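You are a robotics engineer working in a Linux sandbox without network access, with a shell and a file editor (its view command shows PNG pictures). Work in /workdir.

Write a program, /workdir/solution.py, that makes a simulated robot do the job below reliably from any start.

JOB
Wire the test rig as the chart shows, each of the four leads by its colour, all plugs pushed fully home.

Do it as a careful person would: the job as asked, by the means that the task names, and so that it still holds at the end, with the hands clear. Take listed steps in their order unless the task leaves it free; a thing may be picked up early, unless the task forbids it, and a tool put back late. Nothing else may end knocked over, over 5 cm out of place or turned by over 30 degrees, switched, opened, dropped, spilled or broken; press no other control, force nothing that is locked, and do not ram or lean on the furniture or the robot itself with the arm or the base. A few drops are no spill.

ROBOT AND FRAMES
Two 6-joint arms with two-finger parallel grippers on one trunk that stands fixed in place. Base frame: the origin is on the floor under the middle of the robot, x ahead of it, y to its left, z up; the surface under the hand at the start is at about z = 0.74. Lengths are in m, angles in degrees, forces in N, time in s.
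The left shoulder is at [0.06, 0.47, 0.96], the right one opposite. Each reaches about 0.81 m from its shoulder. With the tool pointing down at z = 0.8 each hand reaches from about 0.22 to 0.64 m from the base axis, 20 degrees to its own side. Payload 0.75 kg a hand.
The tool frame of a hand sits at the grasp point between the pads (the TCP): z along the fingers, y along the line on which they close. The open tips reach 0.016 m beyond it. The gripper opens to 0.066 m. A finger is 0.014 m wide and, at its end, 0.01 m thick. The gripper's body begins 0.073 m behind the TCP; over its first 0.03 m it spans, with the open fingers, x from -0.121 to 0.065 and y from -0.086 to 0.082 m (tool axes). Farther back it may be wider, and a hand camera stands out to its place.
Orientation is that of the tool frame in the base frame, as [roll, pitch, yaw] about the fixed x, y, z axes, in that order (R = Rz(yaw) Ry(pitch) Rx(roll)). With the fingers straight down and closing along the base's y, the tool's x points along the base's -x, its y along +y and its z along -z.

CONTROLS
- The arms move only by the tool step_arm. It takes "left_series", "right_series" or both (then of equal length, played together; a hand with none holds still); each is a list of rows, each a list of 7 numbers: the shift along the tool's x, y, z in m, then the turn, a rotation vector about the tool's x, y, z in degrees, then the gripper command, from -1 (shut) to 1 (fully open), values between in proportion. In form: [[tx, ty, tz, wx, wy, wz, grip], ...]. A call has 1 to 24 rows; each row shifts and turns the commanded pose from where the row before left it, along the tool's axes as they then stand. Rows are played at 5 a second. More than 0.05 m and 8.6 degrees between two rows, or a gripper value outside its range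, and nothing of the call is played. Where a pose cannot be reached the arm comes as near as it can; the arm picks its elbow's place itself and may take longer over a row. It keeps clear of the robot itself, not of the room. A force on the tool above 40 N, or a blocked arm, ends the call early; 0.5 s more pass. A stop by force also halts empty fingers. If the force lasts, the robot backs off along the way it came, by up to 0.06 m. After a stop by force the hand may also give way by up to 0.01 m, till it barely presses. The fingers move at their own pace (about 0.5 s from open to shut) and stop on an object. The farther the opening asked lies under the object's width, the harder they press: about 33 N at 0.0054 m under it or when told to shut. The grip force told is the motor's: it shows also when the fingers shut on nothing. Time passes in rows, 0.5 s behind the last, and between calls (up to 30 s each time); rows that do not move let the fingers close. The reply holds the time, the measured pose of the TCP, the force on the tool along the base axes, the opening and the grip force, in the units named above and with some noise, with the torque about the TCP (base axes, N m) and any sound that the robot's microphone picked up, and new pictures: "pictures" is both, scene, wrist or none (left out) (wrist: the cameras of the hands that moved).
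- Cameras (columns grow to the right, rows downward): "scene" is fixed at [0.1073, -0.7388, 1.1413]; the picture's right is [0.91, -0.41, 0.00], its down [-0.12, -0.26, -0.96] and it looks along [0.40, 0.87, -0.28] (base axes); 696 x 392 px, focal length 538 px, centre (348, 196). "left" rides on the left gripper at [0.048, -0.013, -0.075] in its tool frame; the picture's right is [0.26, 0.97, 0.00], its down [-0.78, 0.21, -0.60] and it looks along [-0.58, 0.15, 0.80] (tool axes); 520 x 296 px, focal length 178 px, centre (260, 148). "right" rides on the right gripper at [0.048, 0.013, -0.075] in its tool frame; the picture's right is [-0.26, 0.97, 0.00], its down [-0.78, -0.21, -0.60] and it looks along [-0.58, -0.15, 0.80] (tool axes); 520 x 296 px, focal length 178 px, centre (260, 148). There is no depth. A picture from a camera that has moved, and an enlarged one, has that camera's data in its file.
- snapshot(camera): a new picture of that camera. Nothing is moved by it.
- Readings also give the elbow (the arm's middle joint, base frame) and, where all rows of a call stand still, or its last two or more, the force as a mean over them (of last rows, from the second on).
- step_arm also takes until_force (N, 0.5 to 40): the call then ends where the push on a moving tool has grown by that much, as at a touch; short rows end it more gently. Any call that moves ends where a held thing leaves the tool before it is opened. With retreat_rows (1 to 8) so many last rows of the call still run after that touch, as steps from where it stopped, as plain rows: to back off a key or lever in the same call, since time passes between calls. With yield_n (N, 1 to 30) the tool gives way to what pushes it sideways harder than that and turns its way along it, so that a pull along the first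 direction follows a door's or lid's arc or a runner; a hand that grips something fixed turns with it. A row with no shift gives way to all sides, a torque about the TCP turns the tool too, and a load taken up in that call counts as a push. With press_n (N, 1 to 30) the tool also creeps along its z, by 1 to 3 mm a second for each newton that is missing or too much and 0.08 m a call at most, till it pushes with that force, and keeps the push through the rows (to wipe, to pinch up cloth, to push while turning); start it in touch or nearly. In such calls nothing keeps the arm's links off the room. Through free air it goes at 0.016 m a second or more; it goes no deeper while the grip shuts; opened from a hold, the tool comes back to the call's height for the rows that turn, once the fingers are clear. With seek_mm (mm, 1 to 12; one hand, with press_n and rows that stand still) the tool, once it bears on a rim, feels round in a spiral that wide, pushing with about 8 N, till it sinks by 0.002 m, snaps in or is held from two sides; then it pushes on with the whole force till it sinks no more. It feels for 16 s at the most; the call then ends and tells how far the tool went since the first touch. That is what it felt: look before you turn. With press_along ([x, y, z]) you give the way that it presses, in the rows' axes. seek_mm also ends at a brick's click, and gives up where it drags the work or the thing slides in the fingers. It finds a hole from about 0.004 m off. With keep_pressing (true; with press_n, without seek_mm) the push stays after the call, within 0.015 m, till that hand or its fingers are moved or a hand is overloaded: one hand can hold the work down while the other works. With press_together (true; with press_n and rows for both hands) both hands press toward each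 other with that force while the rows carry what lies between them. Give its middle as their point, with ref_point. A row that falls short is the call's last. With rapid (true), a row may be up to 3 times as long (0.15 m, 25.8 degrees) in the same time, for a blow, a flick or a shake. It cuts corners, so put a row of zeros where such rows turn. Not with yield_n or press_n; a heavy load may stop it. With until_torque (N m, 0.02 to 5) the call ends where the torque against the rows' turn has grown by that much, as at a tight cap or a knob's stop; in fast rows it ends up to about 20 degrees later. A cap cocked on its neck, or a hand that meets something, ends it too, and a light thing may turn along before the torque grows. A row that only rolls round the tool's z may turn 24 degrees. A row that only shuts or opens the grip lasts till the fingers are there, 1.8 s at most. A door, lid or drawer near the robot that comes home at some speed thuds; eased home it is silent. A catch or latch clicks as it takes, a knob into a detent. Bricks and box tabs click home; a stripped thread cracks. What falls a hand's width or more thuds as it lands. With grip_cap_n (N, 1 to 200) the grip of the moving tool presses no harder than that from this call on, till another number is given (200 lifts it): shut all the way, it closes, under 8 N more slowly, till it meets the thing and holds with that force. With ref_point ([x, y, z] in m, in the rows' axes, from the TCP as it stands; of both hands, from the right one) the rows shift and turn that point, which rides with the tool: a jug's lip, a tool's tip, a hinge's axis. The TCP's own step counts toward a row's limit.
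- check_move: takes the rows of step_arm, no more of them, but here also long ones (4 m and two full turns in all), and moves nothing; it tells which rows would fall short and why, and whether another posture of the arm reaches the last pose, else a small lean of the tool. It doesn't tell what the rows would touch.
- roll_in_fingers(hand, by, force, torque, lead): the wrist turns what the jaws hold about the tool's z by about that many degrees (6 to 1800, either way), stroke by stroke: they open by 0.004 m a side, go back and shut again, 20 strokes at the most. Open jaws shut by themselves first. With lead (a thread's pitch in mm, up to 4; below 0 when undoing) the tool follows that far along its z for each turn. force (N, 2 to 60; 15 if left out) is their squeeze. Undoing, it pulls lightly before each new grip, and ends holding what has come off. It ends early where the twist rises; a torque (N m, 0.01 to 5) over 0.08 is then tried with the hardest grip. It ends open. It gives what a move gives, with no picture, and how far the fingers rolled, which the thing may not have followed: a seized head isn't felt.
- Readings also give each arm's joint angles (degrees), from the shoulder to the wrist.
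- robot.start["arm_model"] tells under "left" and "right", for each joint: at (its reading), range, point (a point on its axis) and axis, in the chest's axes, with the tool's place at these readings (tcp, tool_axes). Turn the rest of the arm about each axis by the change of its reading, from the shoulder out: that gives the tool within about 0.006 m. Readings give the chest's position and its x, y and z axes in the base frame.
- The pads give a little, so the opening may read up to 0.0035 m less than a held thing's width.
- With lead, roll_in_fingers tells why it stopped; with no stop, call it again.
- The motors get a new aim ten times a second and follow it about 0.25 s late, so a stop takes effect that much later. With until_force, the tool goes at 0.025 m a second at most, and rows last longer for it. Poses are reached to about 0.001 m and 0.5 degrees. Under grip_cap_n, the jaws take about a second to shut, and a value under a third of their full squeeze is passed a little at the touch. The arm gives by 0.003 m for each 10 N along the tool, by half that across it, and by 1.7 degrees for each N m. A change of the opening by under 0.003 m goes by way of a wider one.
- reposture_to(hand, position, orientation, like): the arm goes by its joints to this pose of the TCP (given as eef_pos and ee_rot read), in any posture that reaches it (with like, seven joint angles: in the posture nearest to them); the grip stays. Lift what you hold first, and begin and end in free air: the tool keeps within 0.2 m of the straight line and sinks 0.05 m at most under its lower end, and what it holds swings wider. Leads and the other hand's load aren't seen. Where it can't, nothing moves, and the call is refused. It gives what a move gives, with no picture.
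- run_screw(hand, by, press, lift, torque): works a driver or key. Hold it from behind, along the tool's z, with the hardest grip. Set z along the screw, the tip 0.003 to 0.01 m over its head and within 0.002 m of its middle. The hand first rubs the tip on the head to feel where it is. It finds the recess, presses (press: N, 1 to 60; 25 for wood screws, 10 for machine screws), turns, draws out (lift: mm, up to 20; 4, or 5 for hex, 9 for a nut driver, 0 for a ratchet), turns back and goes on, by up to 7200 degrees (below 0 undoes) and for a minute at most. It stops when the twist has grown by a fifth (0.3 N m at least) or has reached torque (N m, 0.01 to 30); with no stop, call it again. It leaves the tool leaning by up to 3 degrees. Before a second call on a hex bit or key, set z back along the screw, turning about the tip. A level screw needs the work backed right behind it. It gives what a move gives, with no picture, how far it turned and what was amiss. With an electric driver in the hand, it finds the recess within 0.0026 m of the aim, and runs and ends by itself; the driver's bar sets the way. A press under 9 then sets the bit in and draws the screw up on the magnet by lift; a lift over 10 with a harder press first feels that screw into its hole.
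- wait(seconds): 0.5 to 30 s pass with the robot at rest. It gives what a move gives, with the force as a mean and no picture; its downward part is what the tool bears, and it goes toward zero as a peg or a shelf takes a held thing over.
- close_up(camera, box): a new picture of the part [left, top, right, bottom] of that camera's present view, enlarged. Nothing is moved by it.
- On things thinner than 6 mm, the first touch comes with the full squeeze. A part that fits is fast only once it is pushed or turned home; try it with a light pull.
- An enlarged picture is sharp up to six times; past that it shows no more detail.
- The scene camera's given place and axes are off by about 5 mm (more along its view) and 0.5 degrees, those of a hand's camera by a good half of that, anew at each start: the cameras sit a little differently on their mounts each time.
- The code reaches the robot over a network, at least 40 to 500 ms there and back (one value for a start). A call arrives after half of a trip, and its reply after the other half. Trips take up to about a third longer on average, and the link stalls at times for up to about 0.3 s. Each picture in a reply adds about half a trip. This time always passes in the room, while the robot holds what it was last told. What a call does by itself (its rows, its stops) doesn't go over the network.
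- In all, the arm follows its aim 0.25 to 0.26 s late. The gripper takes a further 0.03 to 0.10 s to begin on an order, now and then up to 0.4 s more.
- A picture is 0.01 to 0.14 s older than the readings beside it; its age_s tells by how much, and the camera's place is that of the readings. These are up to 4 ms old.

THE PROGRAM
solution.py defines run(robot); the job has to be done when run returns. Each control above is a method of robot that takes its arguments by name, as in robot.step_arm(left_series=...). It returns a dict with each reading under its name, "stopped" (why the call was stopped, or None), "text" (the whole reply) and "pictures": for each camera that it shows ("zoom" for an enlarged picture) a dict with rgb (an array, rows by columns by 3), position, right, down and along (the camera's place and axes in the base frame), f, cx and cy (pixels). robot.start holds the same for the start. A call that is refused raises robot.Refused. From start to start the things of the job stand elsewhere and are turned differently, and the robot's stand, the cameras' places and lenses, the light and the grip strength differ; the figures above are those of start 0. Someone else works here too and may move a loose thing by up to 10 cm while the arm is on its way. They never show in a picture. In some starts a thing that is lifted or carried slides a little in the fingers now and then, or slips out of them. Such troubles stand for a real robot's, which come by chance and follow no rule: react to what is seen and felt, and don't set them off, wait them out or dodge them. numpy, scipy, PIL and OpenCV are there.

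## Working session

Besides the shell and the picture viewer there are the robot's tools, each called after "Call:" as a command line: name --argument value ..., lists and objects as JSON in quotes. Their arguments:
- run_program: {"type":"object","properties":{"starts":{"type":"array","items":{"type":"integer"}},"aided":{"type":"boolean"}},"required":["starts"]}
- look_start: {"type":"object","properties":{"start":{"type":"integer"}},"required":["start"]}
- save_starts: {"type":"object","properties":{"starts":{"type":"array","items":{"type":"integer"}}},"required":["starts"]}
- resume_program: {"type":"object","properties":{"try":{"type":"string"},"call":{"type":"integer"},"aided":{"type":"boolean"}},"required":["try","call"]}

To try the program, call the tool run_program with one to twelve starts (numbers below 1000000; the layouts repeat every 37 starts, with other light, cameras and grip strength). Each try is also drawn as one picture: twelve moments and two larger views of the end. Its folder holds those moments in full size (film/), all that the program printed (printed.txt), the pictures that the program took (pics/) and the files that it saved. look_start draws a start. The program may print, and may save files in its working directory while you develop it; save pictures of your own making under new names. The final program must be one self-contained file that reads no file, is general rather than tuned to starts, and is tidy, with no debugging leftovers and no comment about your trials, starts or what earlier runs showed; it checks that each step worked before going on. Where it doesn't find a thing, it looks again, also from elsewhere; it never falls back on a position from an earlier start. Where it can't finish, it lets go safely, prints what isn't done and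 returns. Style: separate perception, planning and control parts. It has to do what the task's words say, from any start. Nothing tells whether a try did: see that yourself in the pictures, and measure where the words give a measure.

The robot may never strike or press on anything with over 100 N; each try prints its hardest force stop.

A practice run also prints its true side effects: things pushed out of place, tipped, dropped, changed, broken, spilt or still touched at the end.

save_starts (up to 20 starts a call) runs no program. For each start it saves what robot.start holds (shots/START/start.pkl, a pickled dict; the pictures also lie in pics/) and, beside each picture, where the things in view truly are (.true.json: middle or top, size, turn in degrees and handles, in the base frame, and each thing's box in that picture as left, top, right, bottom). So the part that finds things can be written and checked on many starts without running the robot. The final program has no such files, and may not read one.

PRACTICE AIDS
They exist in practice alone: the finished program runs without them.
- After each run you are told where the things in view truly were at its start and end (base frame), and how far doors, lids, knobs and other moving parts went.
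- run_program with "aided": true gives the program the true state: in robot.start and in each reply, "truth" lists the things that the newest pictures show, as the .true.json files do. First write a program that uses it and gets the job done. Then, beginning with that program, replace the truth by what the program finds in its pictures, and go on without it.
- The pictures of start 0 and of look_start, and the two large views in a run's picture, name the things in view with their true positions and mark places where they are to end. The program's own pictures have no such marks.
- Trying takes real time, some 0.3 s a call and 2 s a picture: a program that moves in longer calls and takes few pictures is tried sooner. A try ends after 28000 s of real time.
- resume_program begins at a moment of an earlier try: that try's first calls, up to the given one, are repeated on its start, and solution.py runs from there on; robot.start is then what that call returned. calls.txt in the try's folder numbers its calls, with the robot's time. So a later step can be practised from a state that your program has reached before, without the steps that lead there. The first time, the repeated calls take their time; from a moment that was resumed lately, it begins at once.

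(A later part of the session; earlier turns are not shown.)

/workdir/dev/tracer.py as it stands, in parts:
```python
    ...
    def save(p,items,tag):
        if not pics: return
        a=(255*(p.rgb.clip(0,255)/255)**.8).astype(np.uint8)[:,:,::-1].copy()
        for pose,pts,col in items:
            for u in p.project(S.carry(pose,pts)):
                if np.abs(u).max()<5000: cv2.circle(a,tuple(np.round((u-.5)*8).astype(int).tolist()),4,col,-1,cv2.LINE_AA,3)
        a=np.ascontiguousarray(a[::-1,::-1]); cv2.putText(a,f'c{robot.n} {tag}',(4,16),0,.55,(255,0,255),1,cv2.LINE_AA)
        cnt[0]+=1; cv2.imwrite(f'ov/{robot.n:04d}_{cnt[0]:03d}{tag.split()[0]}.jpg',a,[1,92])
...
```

View /workdir/view/end_335.png

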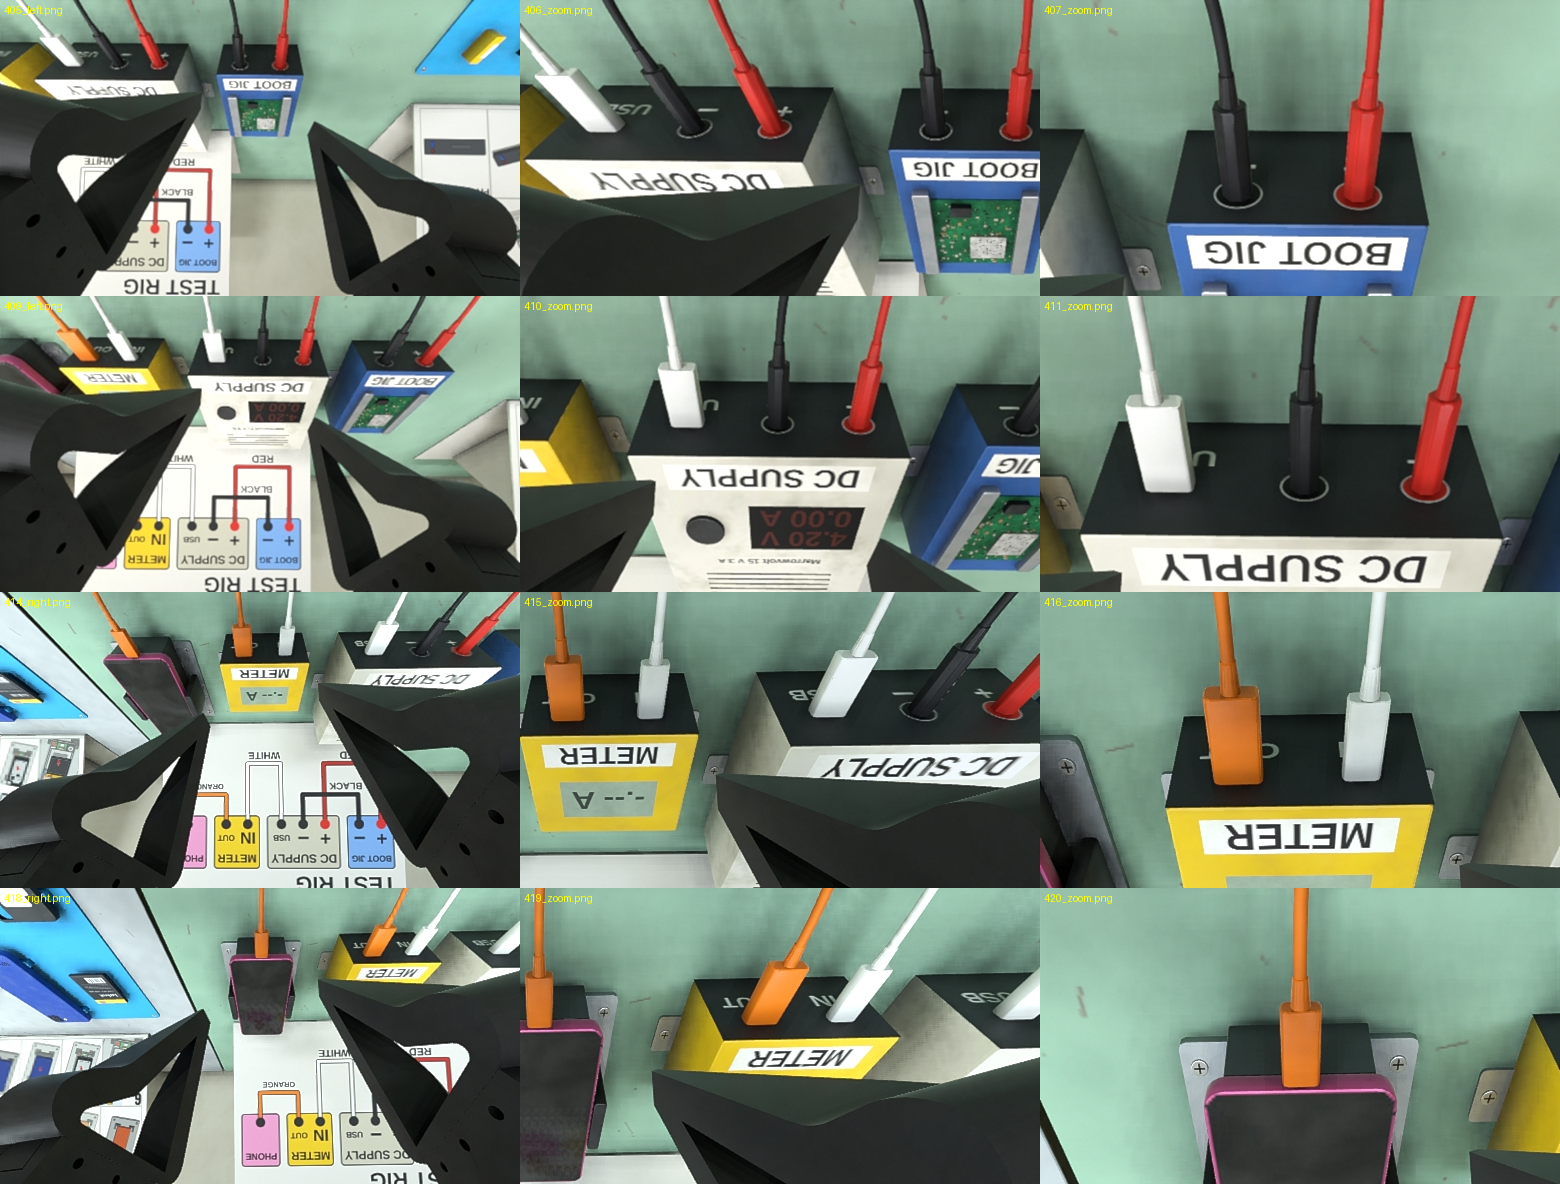

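View /workdir/view/end_325.png

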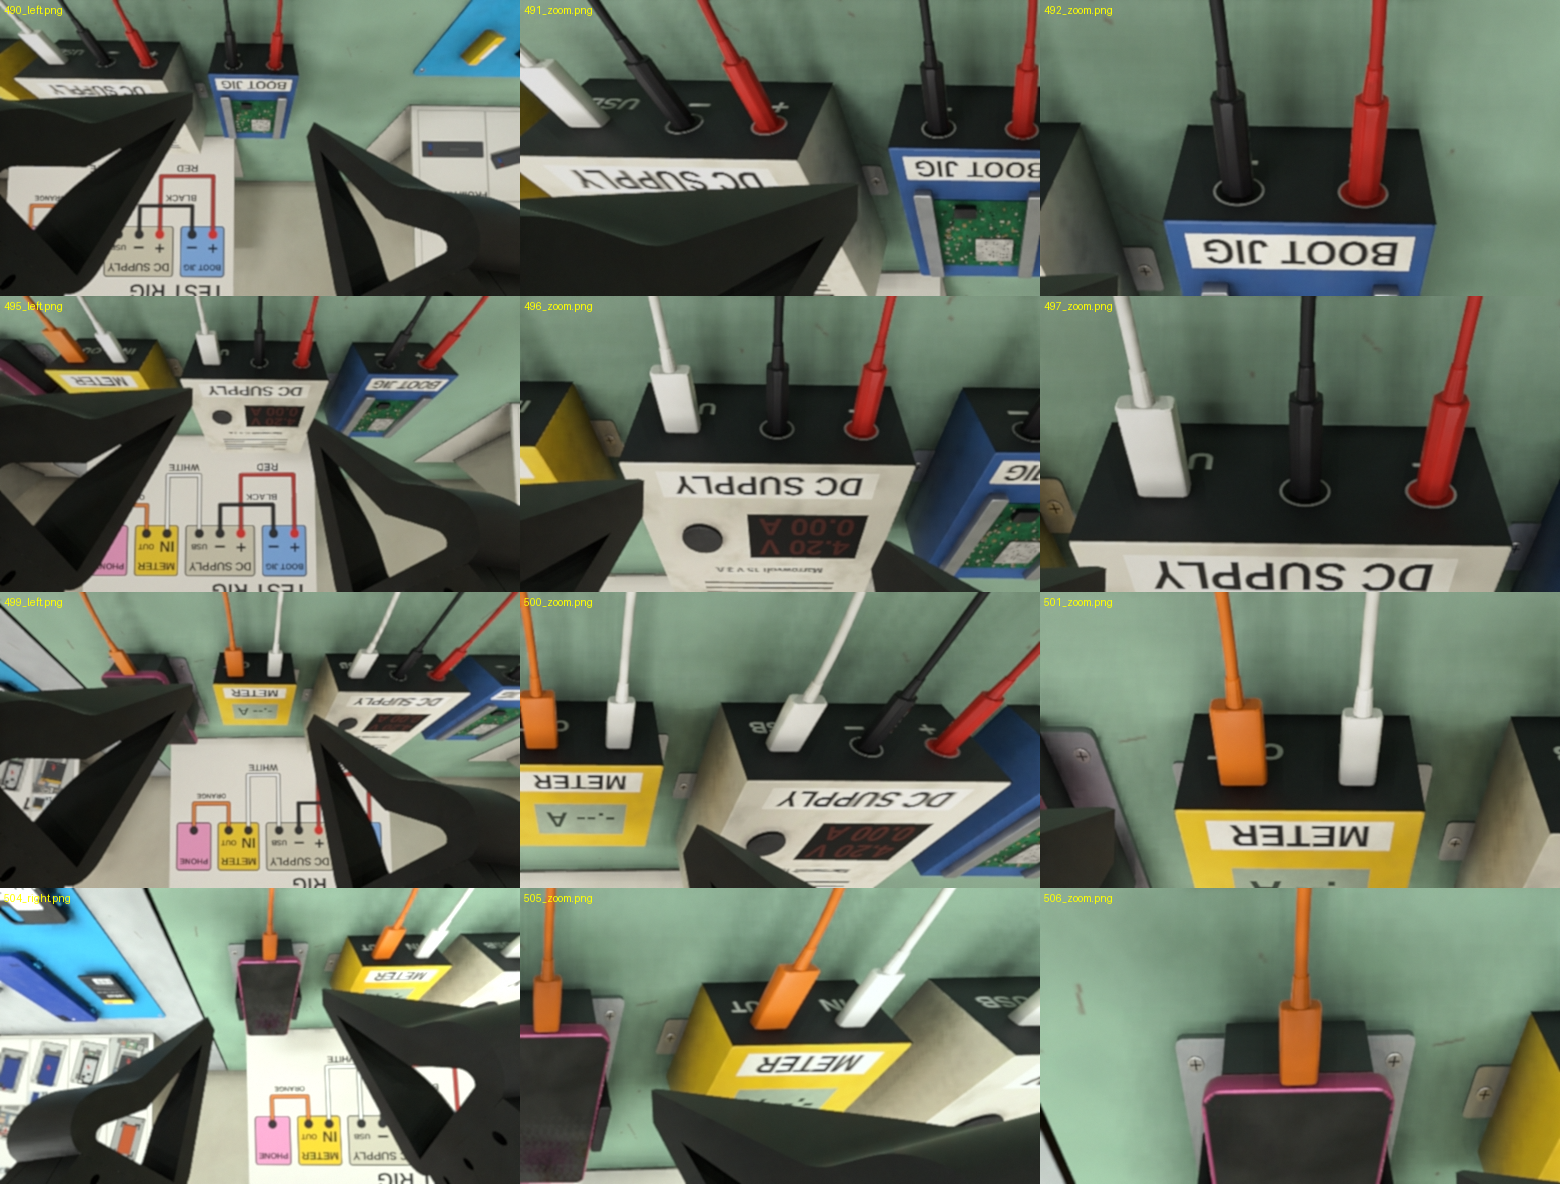

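Call:
run_program --starts '[336]'

```text
start 336: the program ran to its end; ended at 606 s after 406 calls; force stops 0; side effects: none; picture: runs/049_start336/film.png
truly, at the start (base frame, m): red test lead middle [0.377, 0.41, 0.743]; red banana plug middle [0.49, 0.397, 0.745], turned -113.0 degrees; red banana plug middle [0.465, 0.338, 0.745], turned -113.0 degrees; black test lead middle [0.302, 0.231, 0.743]; black banana plug middle [0.416, 0.22, 0.745], turned -112.0 degrees; black banana plug middle [0.392, 0.161, 0.745], turned -112.0 degrees; white test lead middle [0.317, 0.076, 0.742]; white wide plug middle [0.428, 0.081, 0.744], turned -104.0 degrees; white narrow plug middle [0.412, 0.019, 0.743], turned -104.0 degrees; orange test lead middle [0.322, -0.077, 0.742]; orange wide plug middle [0.432, -0.062, 0.744], turned -99.0 degrees; orange narrow plug middle [0.422, -0.125, 0.743], turned -99.0 degrees; black contact bar middle [0.435, 0.54, 0.751], turned -90.0 degrees; yellow torch module middle [0.5, 0.54, 0.751], turned -90.0 degrees; green charger board middle [0.435, 0.61, 0.755], turned -90.0 degrees; blue charge display middle [0.5, 0.6, 0.75], turned -90.0 degrees
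truly, at the end (base frame, m): red test lead middle [0.389, 0.264, 0.762]; red banana plug middle [0.494, 0.325, 0.78], turned -90.0 degrees; red banana plug middle [0.494, 0.204, 0.78], turned -90.0 degrees; black test lead middle [0.389, 0.224, 0.761]; black banana plug middle [0.494, 0.285, 0.78], turned -90.0 degrees; black banana plug middle [0.494, 0.164, 0.78], turned -90.0 degrees; white test lead middle [0.389, 0.076, 0.762]; white wide plug middle [0.492, 0.12, 0.78], turned -90.0 degrees; white narrow plug middle [0.492, 0.034, 0.78], turned -90.0 degrees; orange test lead middle [0.39, -0.061, 0.762]; orange wide plug middle [0.493, -0.005, 0.78], turned -90.0 degrees; orange narrow plug middle [0.492, -0.115, 0.78], turned -90.0 degrees; pocketed screen frame middle [0.421, -0.428, 0.754], turned -90.0 degrees; small mid-frame middle [0.421, -0.336, 0.754], turned -90.0 degrees; yellow torch module middle [0.5, 0.54, 0.751], turned -90.0 degrees; blue back cover middle [0.571, -0.428, 0.755], turned -90.0 degrees
All eight plugs are home.
```

```bash
cd /workdir && head -5 runs/048_start325/calls.txt | cut -c1-300; for d in runs/046_start303 runs/047_start312 runs/047_start318 runs/047_start323 runs/048_start325 runs/048_start326 runs/048_start328; do echo == $d; grep -n -i -E "stop|force" $d/calls.txt | grep -v -E "until_force" | cut -c1-220 | head -5; done; echo; for d in runs/04[678]_start*; do n=$(grep -v "All eight" $d/printed.txt | grep -c .); [ $n -gt 0 ] && echo "$d: $(grep -v 'All eight' $d/printed.txt | tr '\n' '|')"; done; grep -n -B8 -A4 "is not in the fingers\|does not show in the fingers" solution.py
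```

```text
1 4.5 s step_arm
2 6.5 s step_arm
3 7.7 s step_arm
4 8.8 s close_up
5 9.5 s close_up
== runs/046_start303
== runs/047_start312
== runs/047_start318
== runs/047_start323
== runs/048_start325
== runs/048_start326
== runs/048_start328

runs/046_start302: METER IN: the plug has slid too far in the fingers|METER IN: the plug has slid too far in the fingers|BOOT JIG -: the plug does not show in the fingers|METER IN: the plug has slid too far in the fingers|
runs/046_start303: METER OUT: the fingers came down on something|
runs/046_start305: METER IN: the plug has slid too far in the fingers|
runs/047_start315: PHONE PORT: the plug has slid too far in the fingers|
runs/047_start318: BOOT JIG -: the plug does not show in the fingers|
runs/047_start320: BOOT JIG -: the plug does not show in the fingers|DC SUPPLY -: the plug is not where it was seen|DC SUPPLY -: the plug is not where it was seen|DC SUPPLY -: the plug does not show in the fingers|
runs/047_start322: METER IN: the plug has slid too far in the fingers|
runs/048_start324: BOOT JIG -: the plug does not show in the fingers|
runs/048_start325: METER OUT: the plug has slid too far in the fingers|
runs/048_start330: METER IN: the plug is not in the fingers|
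runs/048_start334: DC SUPPLY -: the plug does not show in the fingers|
1470-            if left < 0.0008:
1471-                return
1472-            step = 0.8 * miss
1473-            step[:3] += along * (min(left, 0.004) - 0.8 * left)
1474-            arm.correct(step, line_weights(along, 1.5, 0.6, 1.2), self.FINGERTIPS)
1475-
1476-    def check_grip(self, kind):
1477-        if not -0.0036 < self.arm.opening - SHAPES[kind].width * MM < 0.0015:
1478:            raise Trouble("the plug is not in the fingers")
1479-
1480-    def look_at_held(self, name):
1481-        """Locate the rig and the plug in the fingers, and make sure that it can still be pushed home."""
1482-        self.check_grip(self.held.kind)
1483-        if not self.eye.look([carry(self.held.pose, np.concatenate(PLUG_SOLIDS[self.held.kind]))]):
1484-            raise Trouble("the rig does not show")
1485-        pose = self.eye.held_pose(self.held)
1486-        if pose is None:
1487:            raise Trouble("the plug does not show in the fingers")
1488-        self.held = self.held._replace(pose=pose)
1489-        self.shortfall = self.shortfall or inverse(pose)[0, 3] - self.grip[0, 3]
1490-        home = self.holding_at(socket_pose(name))
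1491-        if self.arm.margin(home) < -5 * DEG or not hand_is_clear(self.arm, home, self.arm.opening, DEVICE_SOLIDS, 0):
```

```bash
cd /workdir && grep -n "check_grip" solution.py; ls runs/048_start330/film; python - <<'E'
from PIL import Image, ImageDraw
import glob,re
s=330
t={int(l.split()[0]):l.split()[1] for l in open(f'runs/048_start{s}/calls.txt') if l[0].isdigit()}
fs=[f for f in sorted(glob.glob(f'runs/048_start{s}/pics/*.png')) if 'zoom' not in f]
print(len(fs),[f.split('/')[-1][:-4] for f in fs])
W,H=260,148
n=len(fs); C=7
M=Image.new('RGB',(W*C,H*((n+C-1)//C)))
for i,f in enumerate(fs):
    im=Image.open(f).convert('RGB'); im.thumbnail((W,H))
    ImageDraw.Draw(im).text((4,4),f.split('/')[-1][:-4],fill='yellow')
    M.paste(im,((i%C)*W,(i//C)*H))
M.save(f'view/all_{s}.png'); print(M.size)
E
```

```text
1438:        self.check_grip(plug.kind)
1476:    def check_grip(self, kind):
1482:        self.check_grip(self.held.kind)
00_0s.png
01_25s.png
02_50s.png
03_73s.png
04_95s.png
05_119s.png
06_158s.png
07_198s.png
08_247s.png
09_305s.png
10_378s.png
11_464s.png
43 ['000_left', '000_right', '000_scene', '004_left', '008_left', '015_right', '020_left', '039_left', '046_left', '066_left', '071_left', '089_left', '097_left', '117_left', '123_right', '138_right', '144_right', '165_right', '171_left', '189_left', '197_left', '218_left', '224_right', '251_right', '255_left', '268_left', '276_left', '291_left', '295_left', '316_left', '324_left', '341_left', '346_right', '370_right', '378_right', '401_right', '404_right', '422_right', '429_right', '446_left', '450_left', '455_right', '459_right']
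(1820, 1036)
```

View /workdir/view/all_330.png

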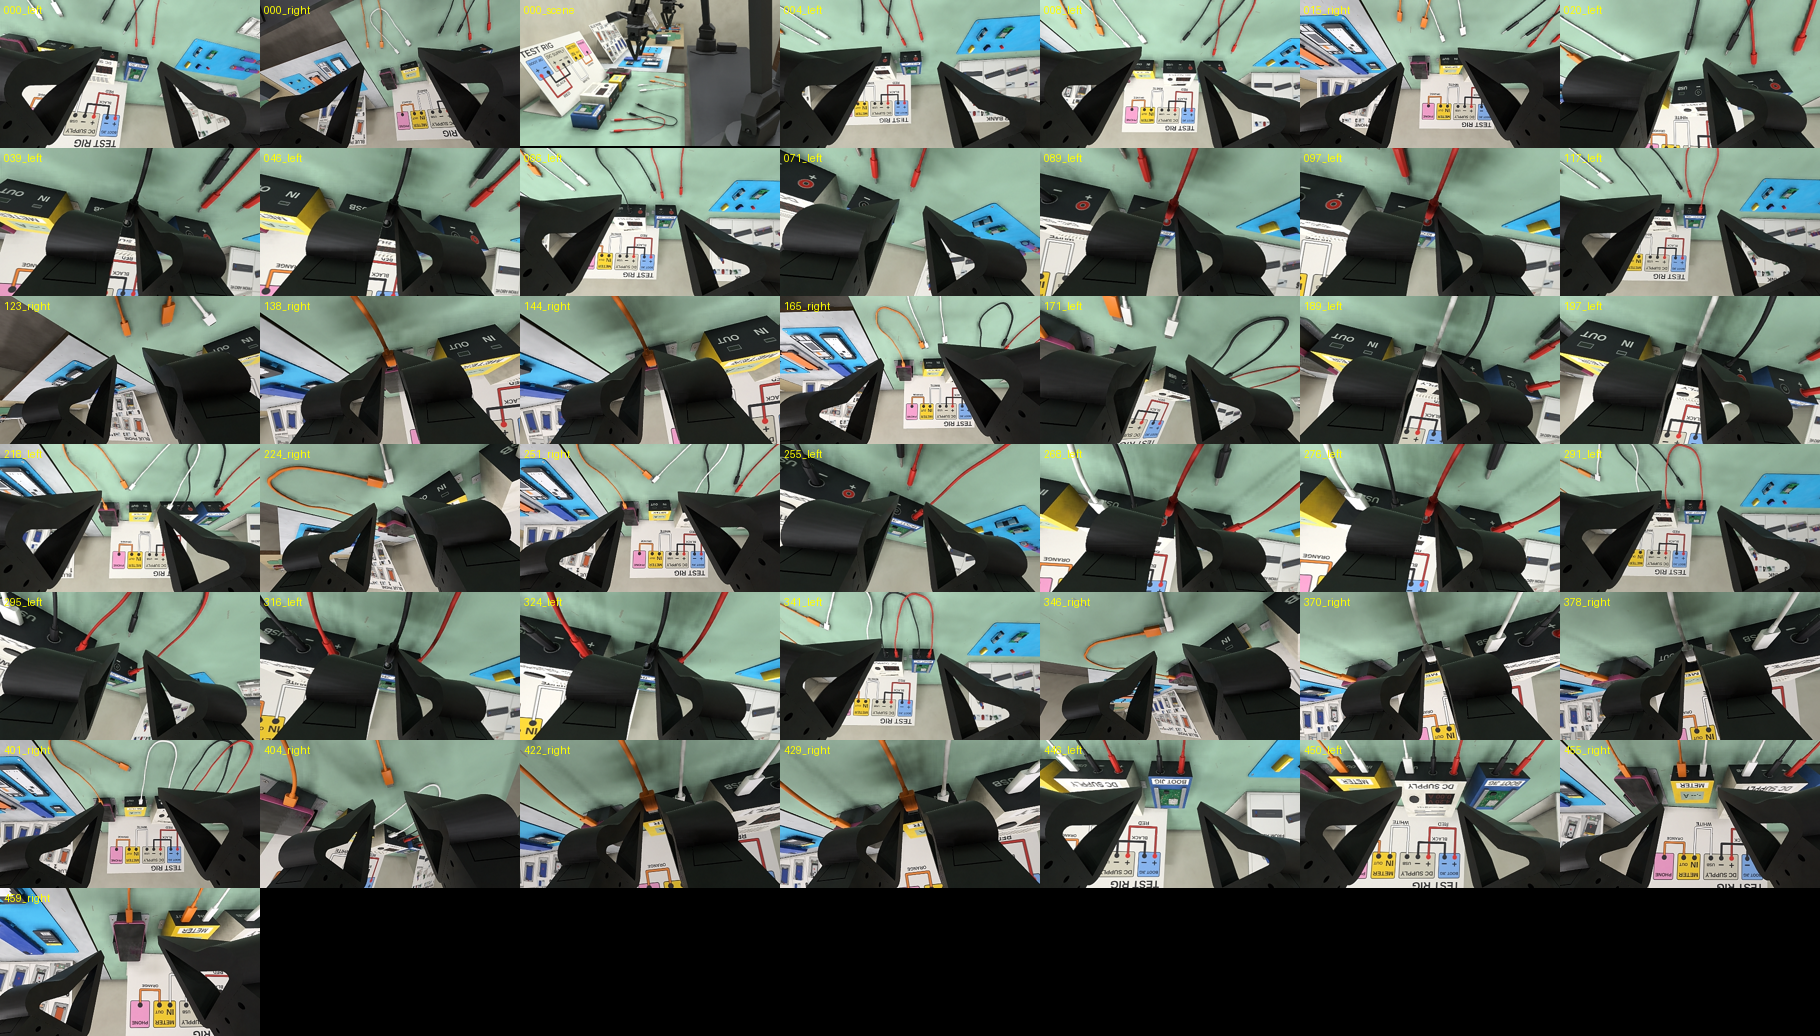

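```bash
cd /workdir && sed -n 1420,1446p solution.py; python - <<'E'
from PIL import Image, ImageDraw
import glob
fs=[f for f in sorted(glob.glob('runs/048_start330/pics/*.png')) if 224<=int(f.split('/')[-1][:3])<=253]
W,H=440,250
n=len(fs); C=4
M=Image.new('RGB',(W*C,H*((n+C-1)//C)))
for i,f in enumerate(fs):
    im=Image.open(f).convert('RGB'); im.thumbnail((W,H))
    ImageDraw.Draw(im).text((4,4),f.split('/')[-1][:-4],fill='yellow')
    M.paste(im,((i%C)*W,(i//C)*H))
M.save('view/miss_330.png'); print(M.size)
E
sed -n 198,232p runs/048_start330/calls.txt | tr '\n' ';'
```

```text
        arm, width, self.shortfall = self.arm, SHAPES[plug.kind].width * MM, 0.0
        ahead, room = plan_entry(arm, plug, grip, solids)
        left, right = side_gaps(plug._replace(room=room))
        target = levelled(plug.pose) @ moved(grip, (ahead, (left - right) / 2, 0))
        arm.ask_opening(width + left + right)
        arm.travel(raised(target, 0.02), step=0.012)
        if on_mat:
            self.lower(raised(target, -0.003))
            target = raised(target, arm.pose[2, 3] - target[2, 3] + 0.001)
            if target[2, 3] - (plug.pose @ grip)[2, 3] > 0.008:
                raise Trouble("the fingers came down on something")
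            arm.travel(raised(target, 0.006), step=0.006)
        self.lower(target)
        if ahead:
            self.slide(target, -ahead * levelled(plug.pose)[:3, 0])
        pose = inverse(arm.pose) @ plug.pose
        pose[1, 3] = 0
        arm.set_opening(0)
        self.check_grip(plug.kind)
        self.held, self.grip, arm.sounds = plug._replace(pose=pose), grip, ""

    def unhook(self, solids):
        """Draw the held plug backward over the mat, so that no lead is lifted on its nose."""
        arm = self.arm
        way = -0.03 * (arm.pose @ self.held.pose)[:3, 0]
        target = moved(arm.pose, (*way[:2], 0.005))
        if arm.margin(target) > 0 and hand_is_clear(arm, target, arm.opening, solids, 0.003):
(1760, 250)
198 227.5 s step_arm;199 228.3 s step_arm;200 229.1 s step_arm;201 230.0 s step_arm;202 230.8 s step_arm;203 231.8 s step_arm;204 232.6 s step_arm;205 233.5 s step_arm;206 234.2 s step_arm;207 235.0 s step_arm;208 235.9 s step_arm;209 236.7 s step_arm;210 237.5 s step_arm;211 238.2 s step_arm;212 239.0 s step_arm;213 239.8 s step_arm;214 240.8 s step_arm;215 241.7 s step_arm;216 243.9 s step_arm;217 246.6 s step_arm;218 247.4 s step_arm;219 247.7 s close_up;220 253.1 s step_arm;221 255.5 s step_arm;222 256.3 s step_arm;223 256.6 s close_up;224 259.7 s step_arm;225 260.4 s step_arm;226 261.2 s step_arm;227 262.0 s step_arm;228 262.8 s step_arm;229 263.6 s step_arm;230 264.4 s step_arm;231 265.4 s step_arm;232 266.4 s step_arm;
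```

View /workdir/view/miss_330.png

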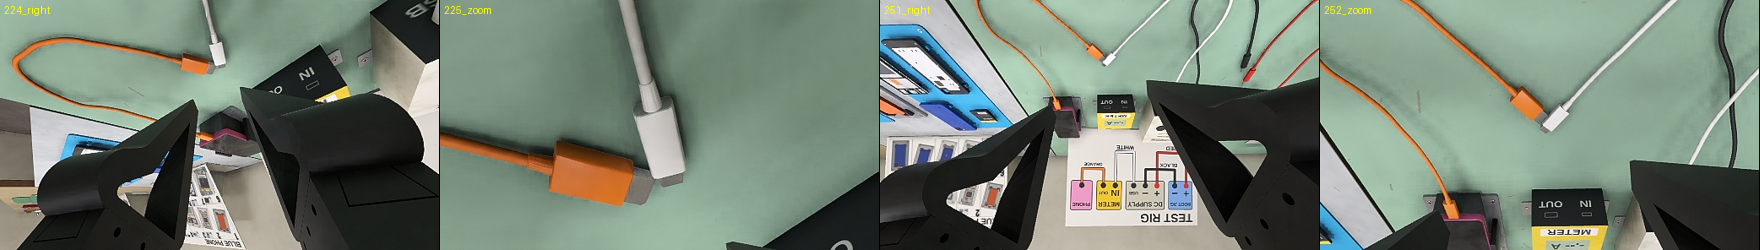

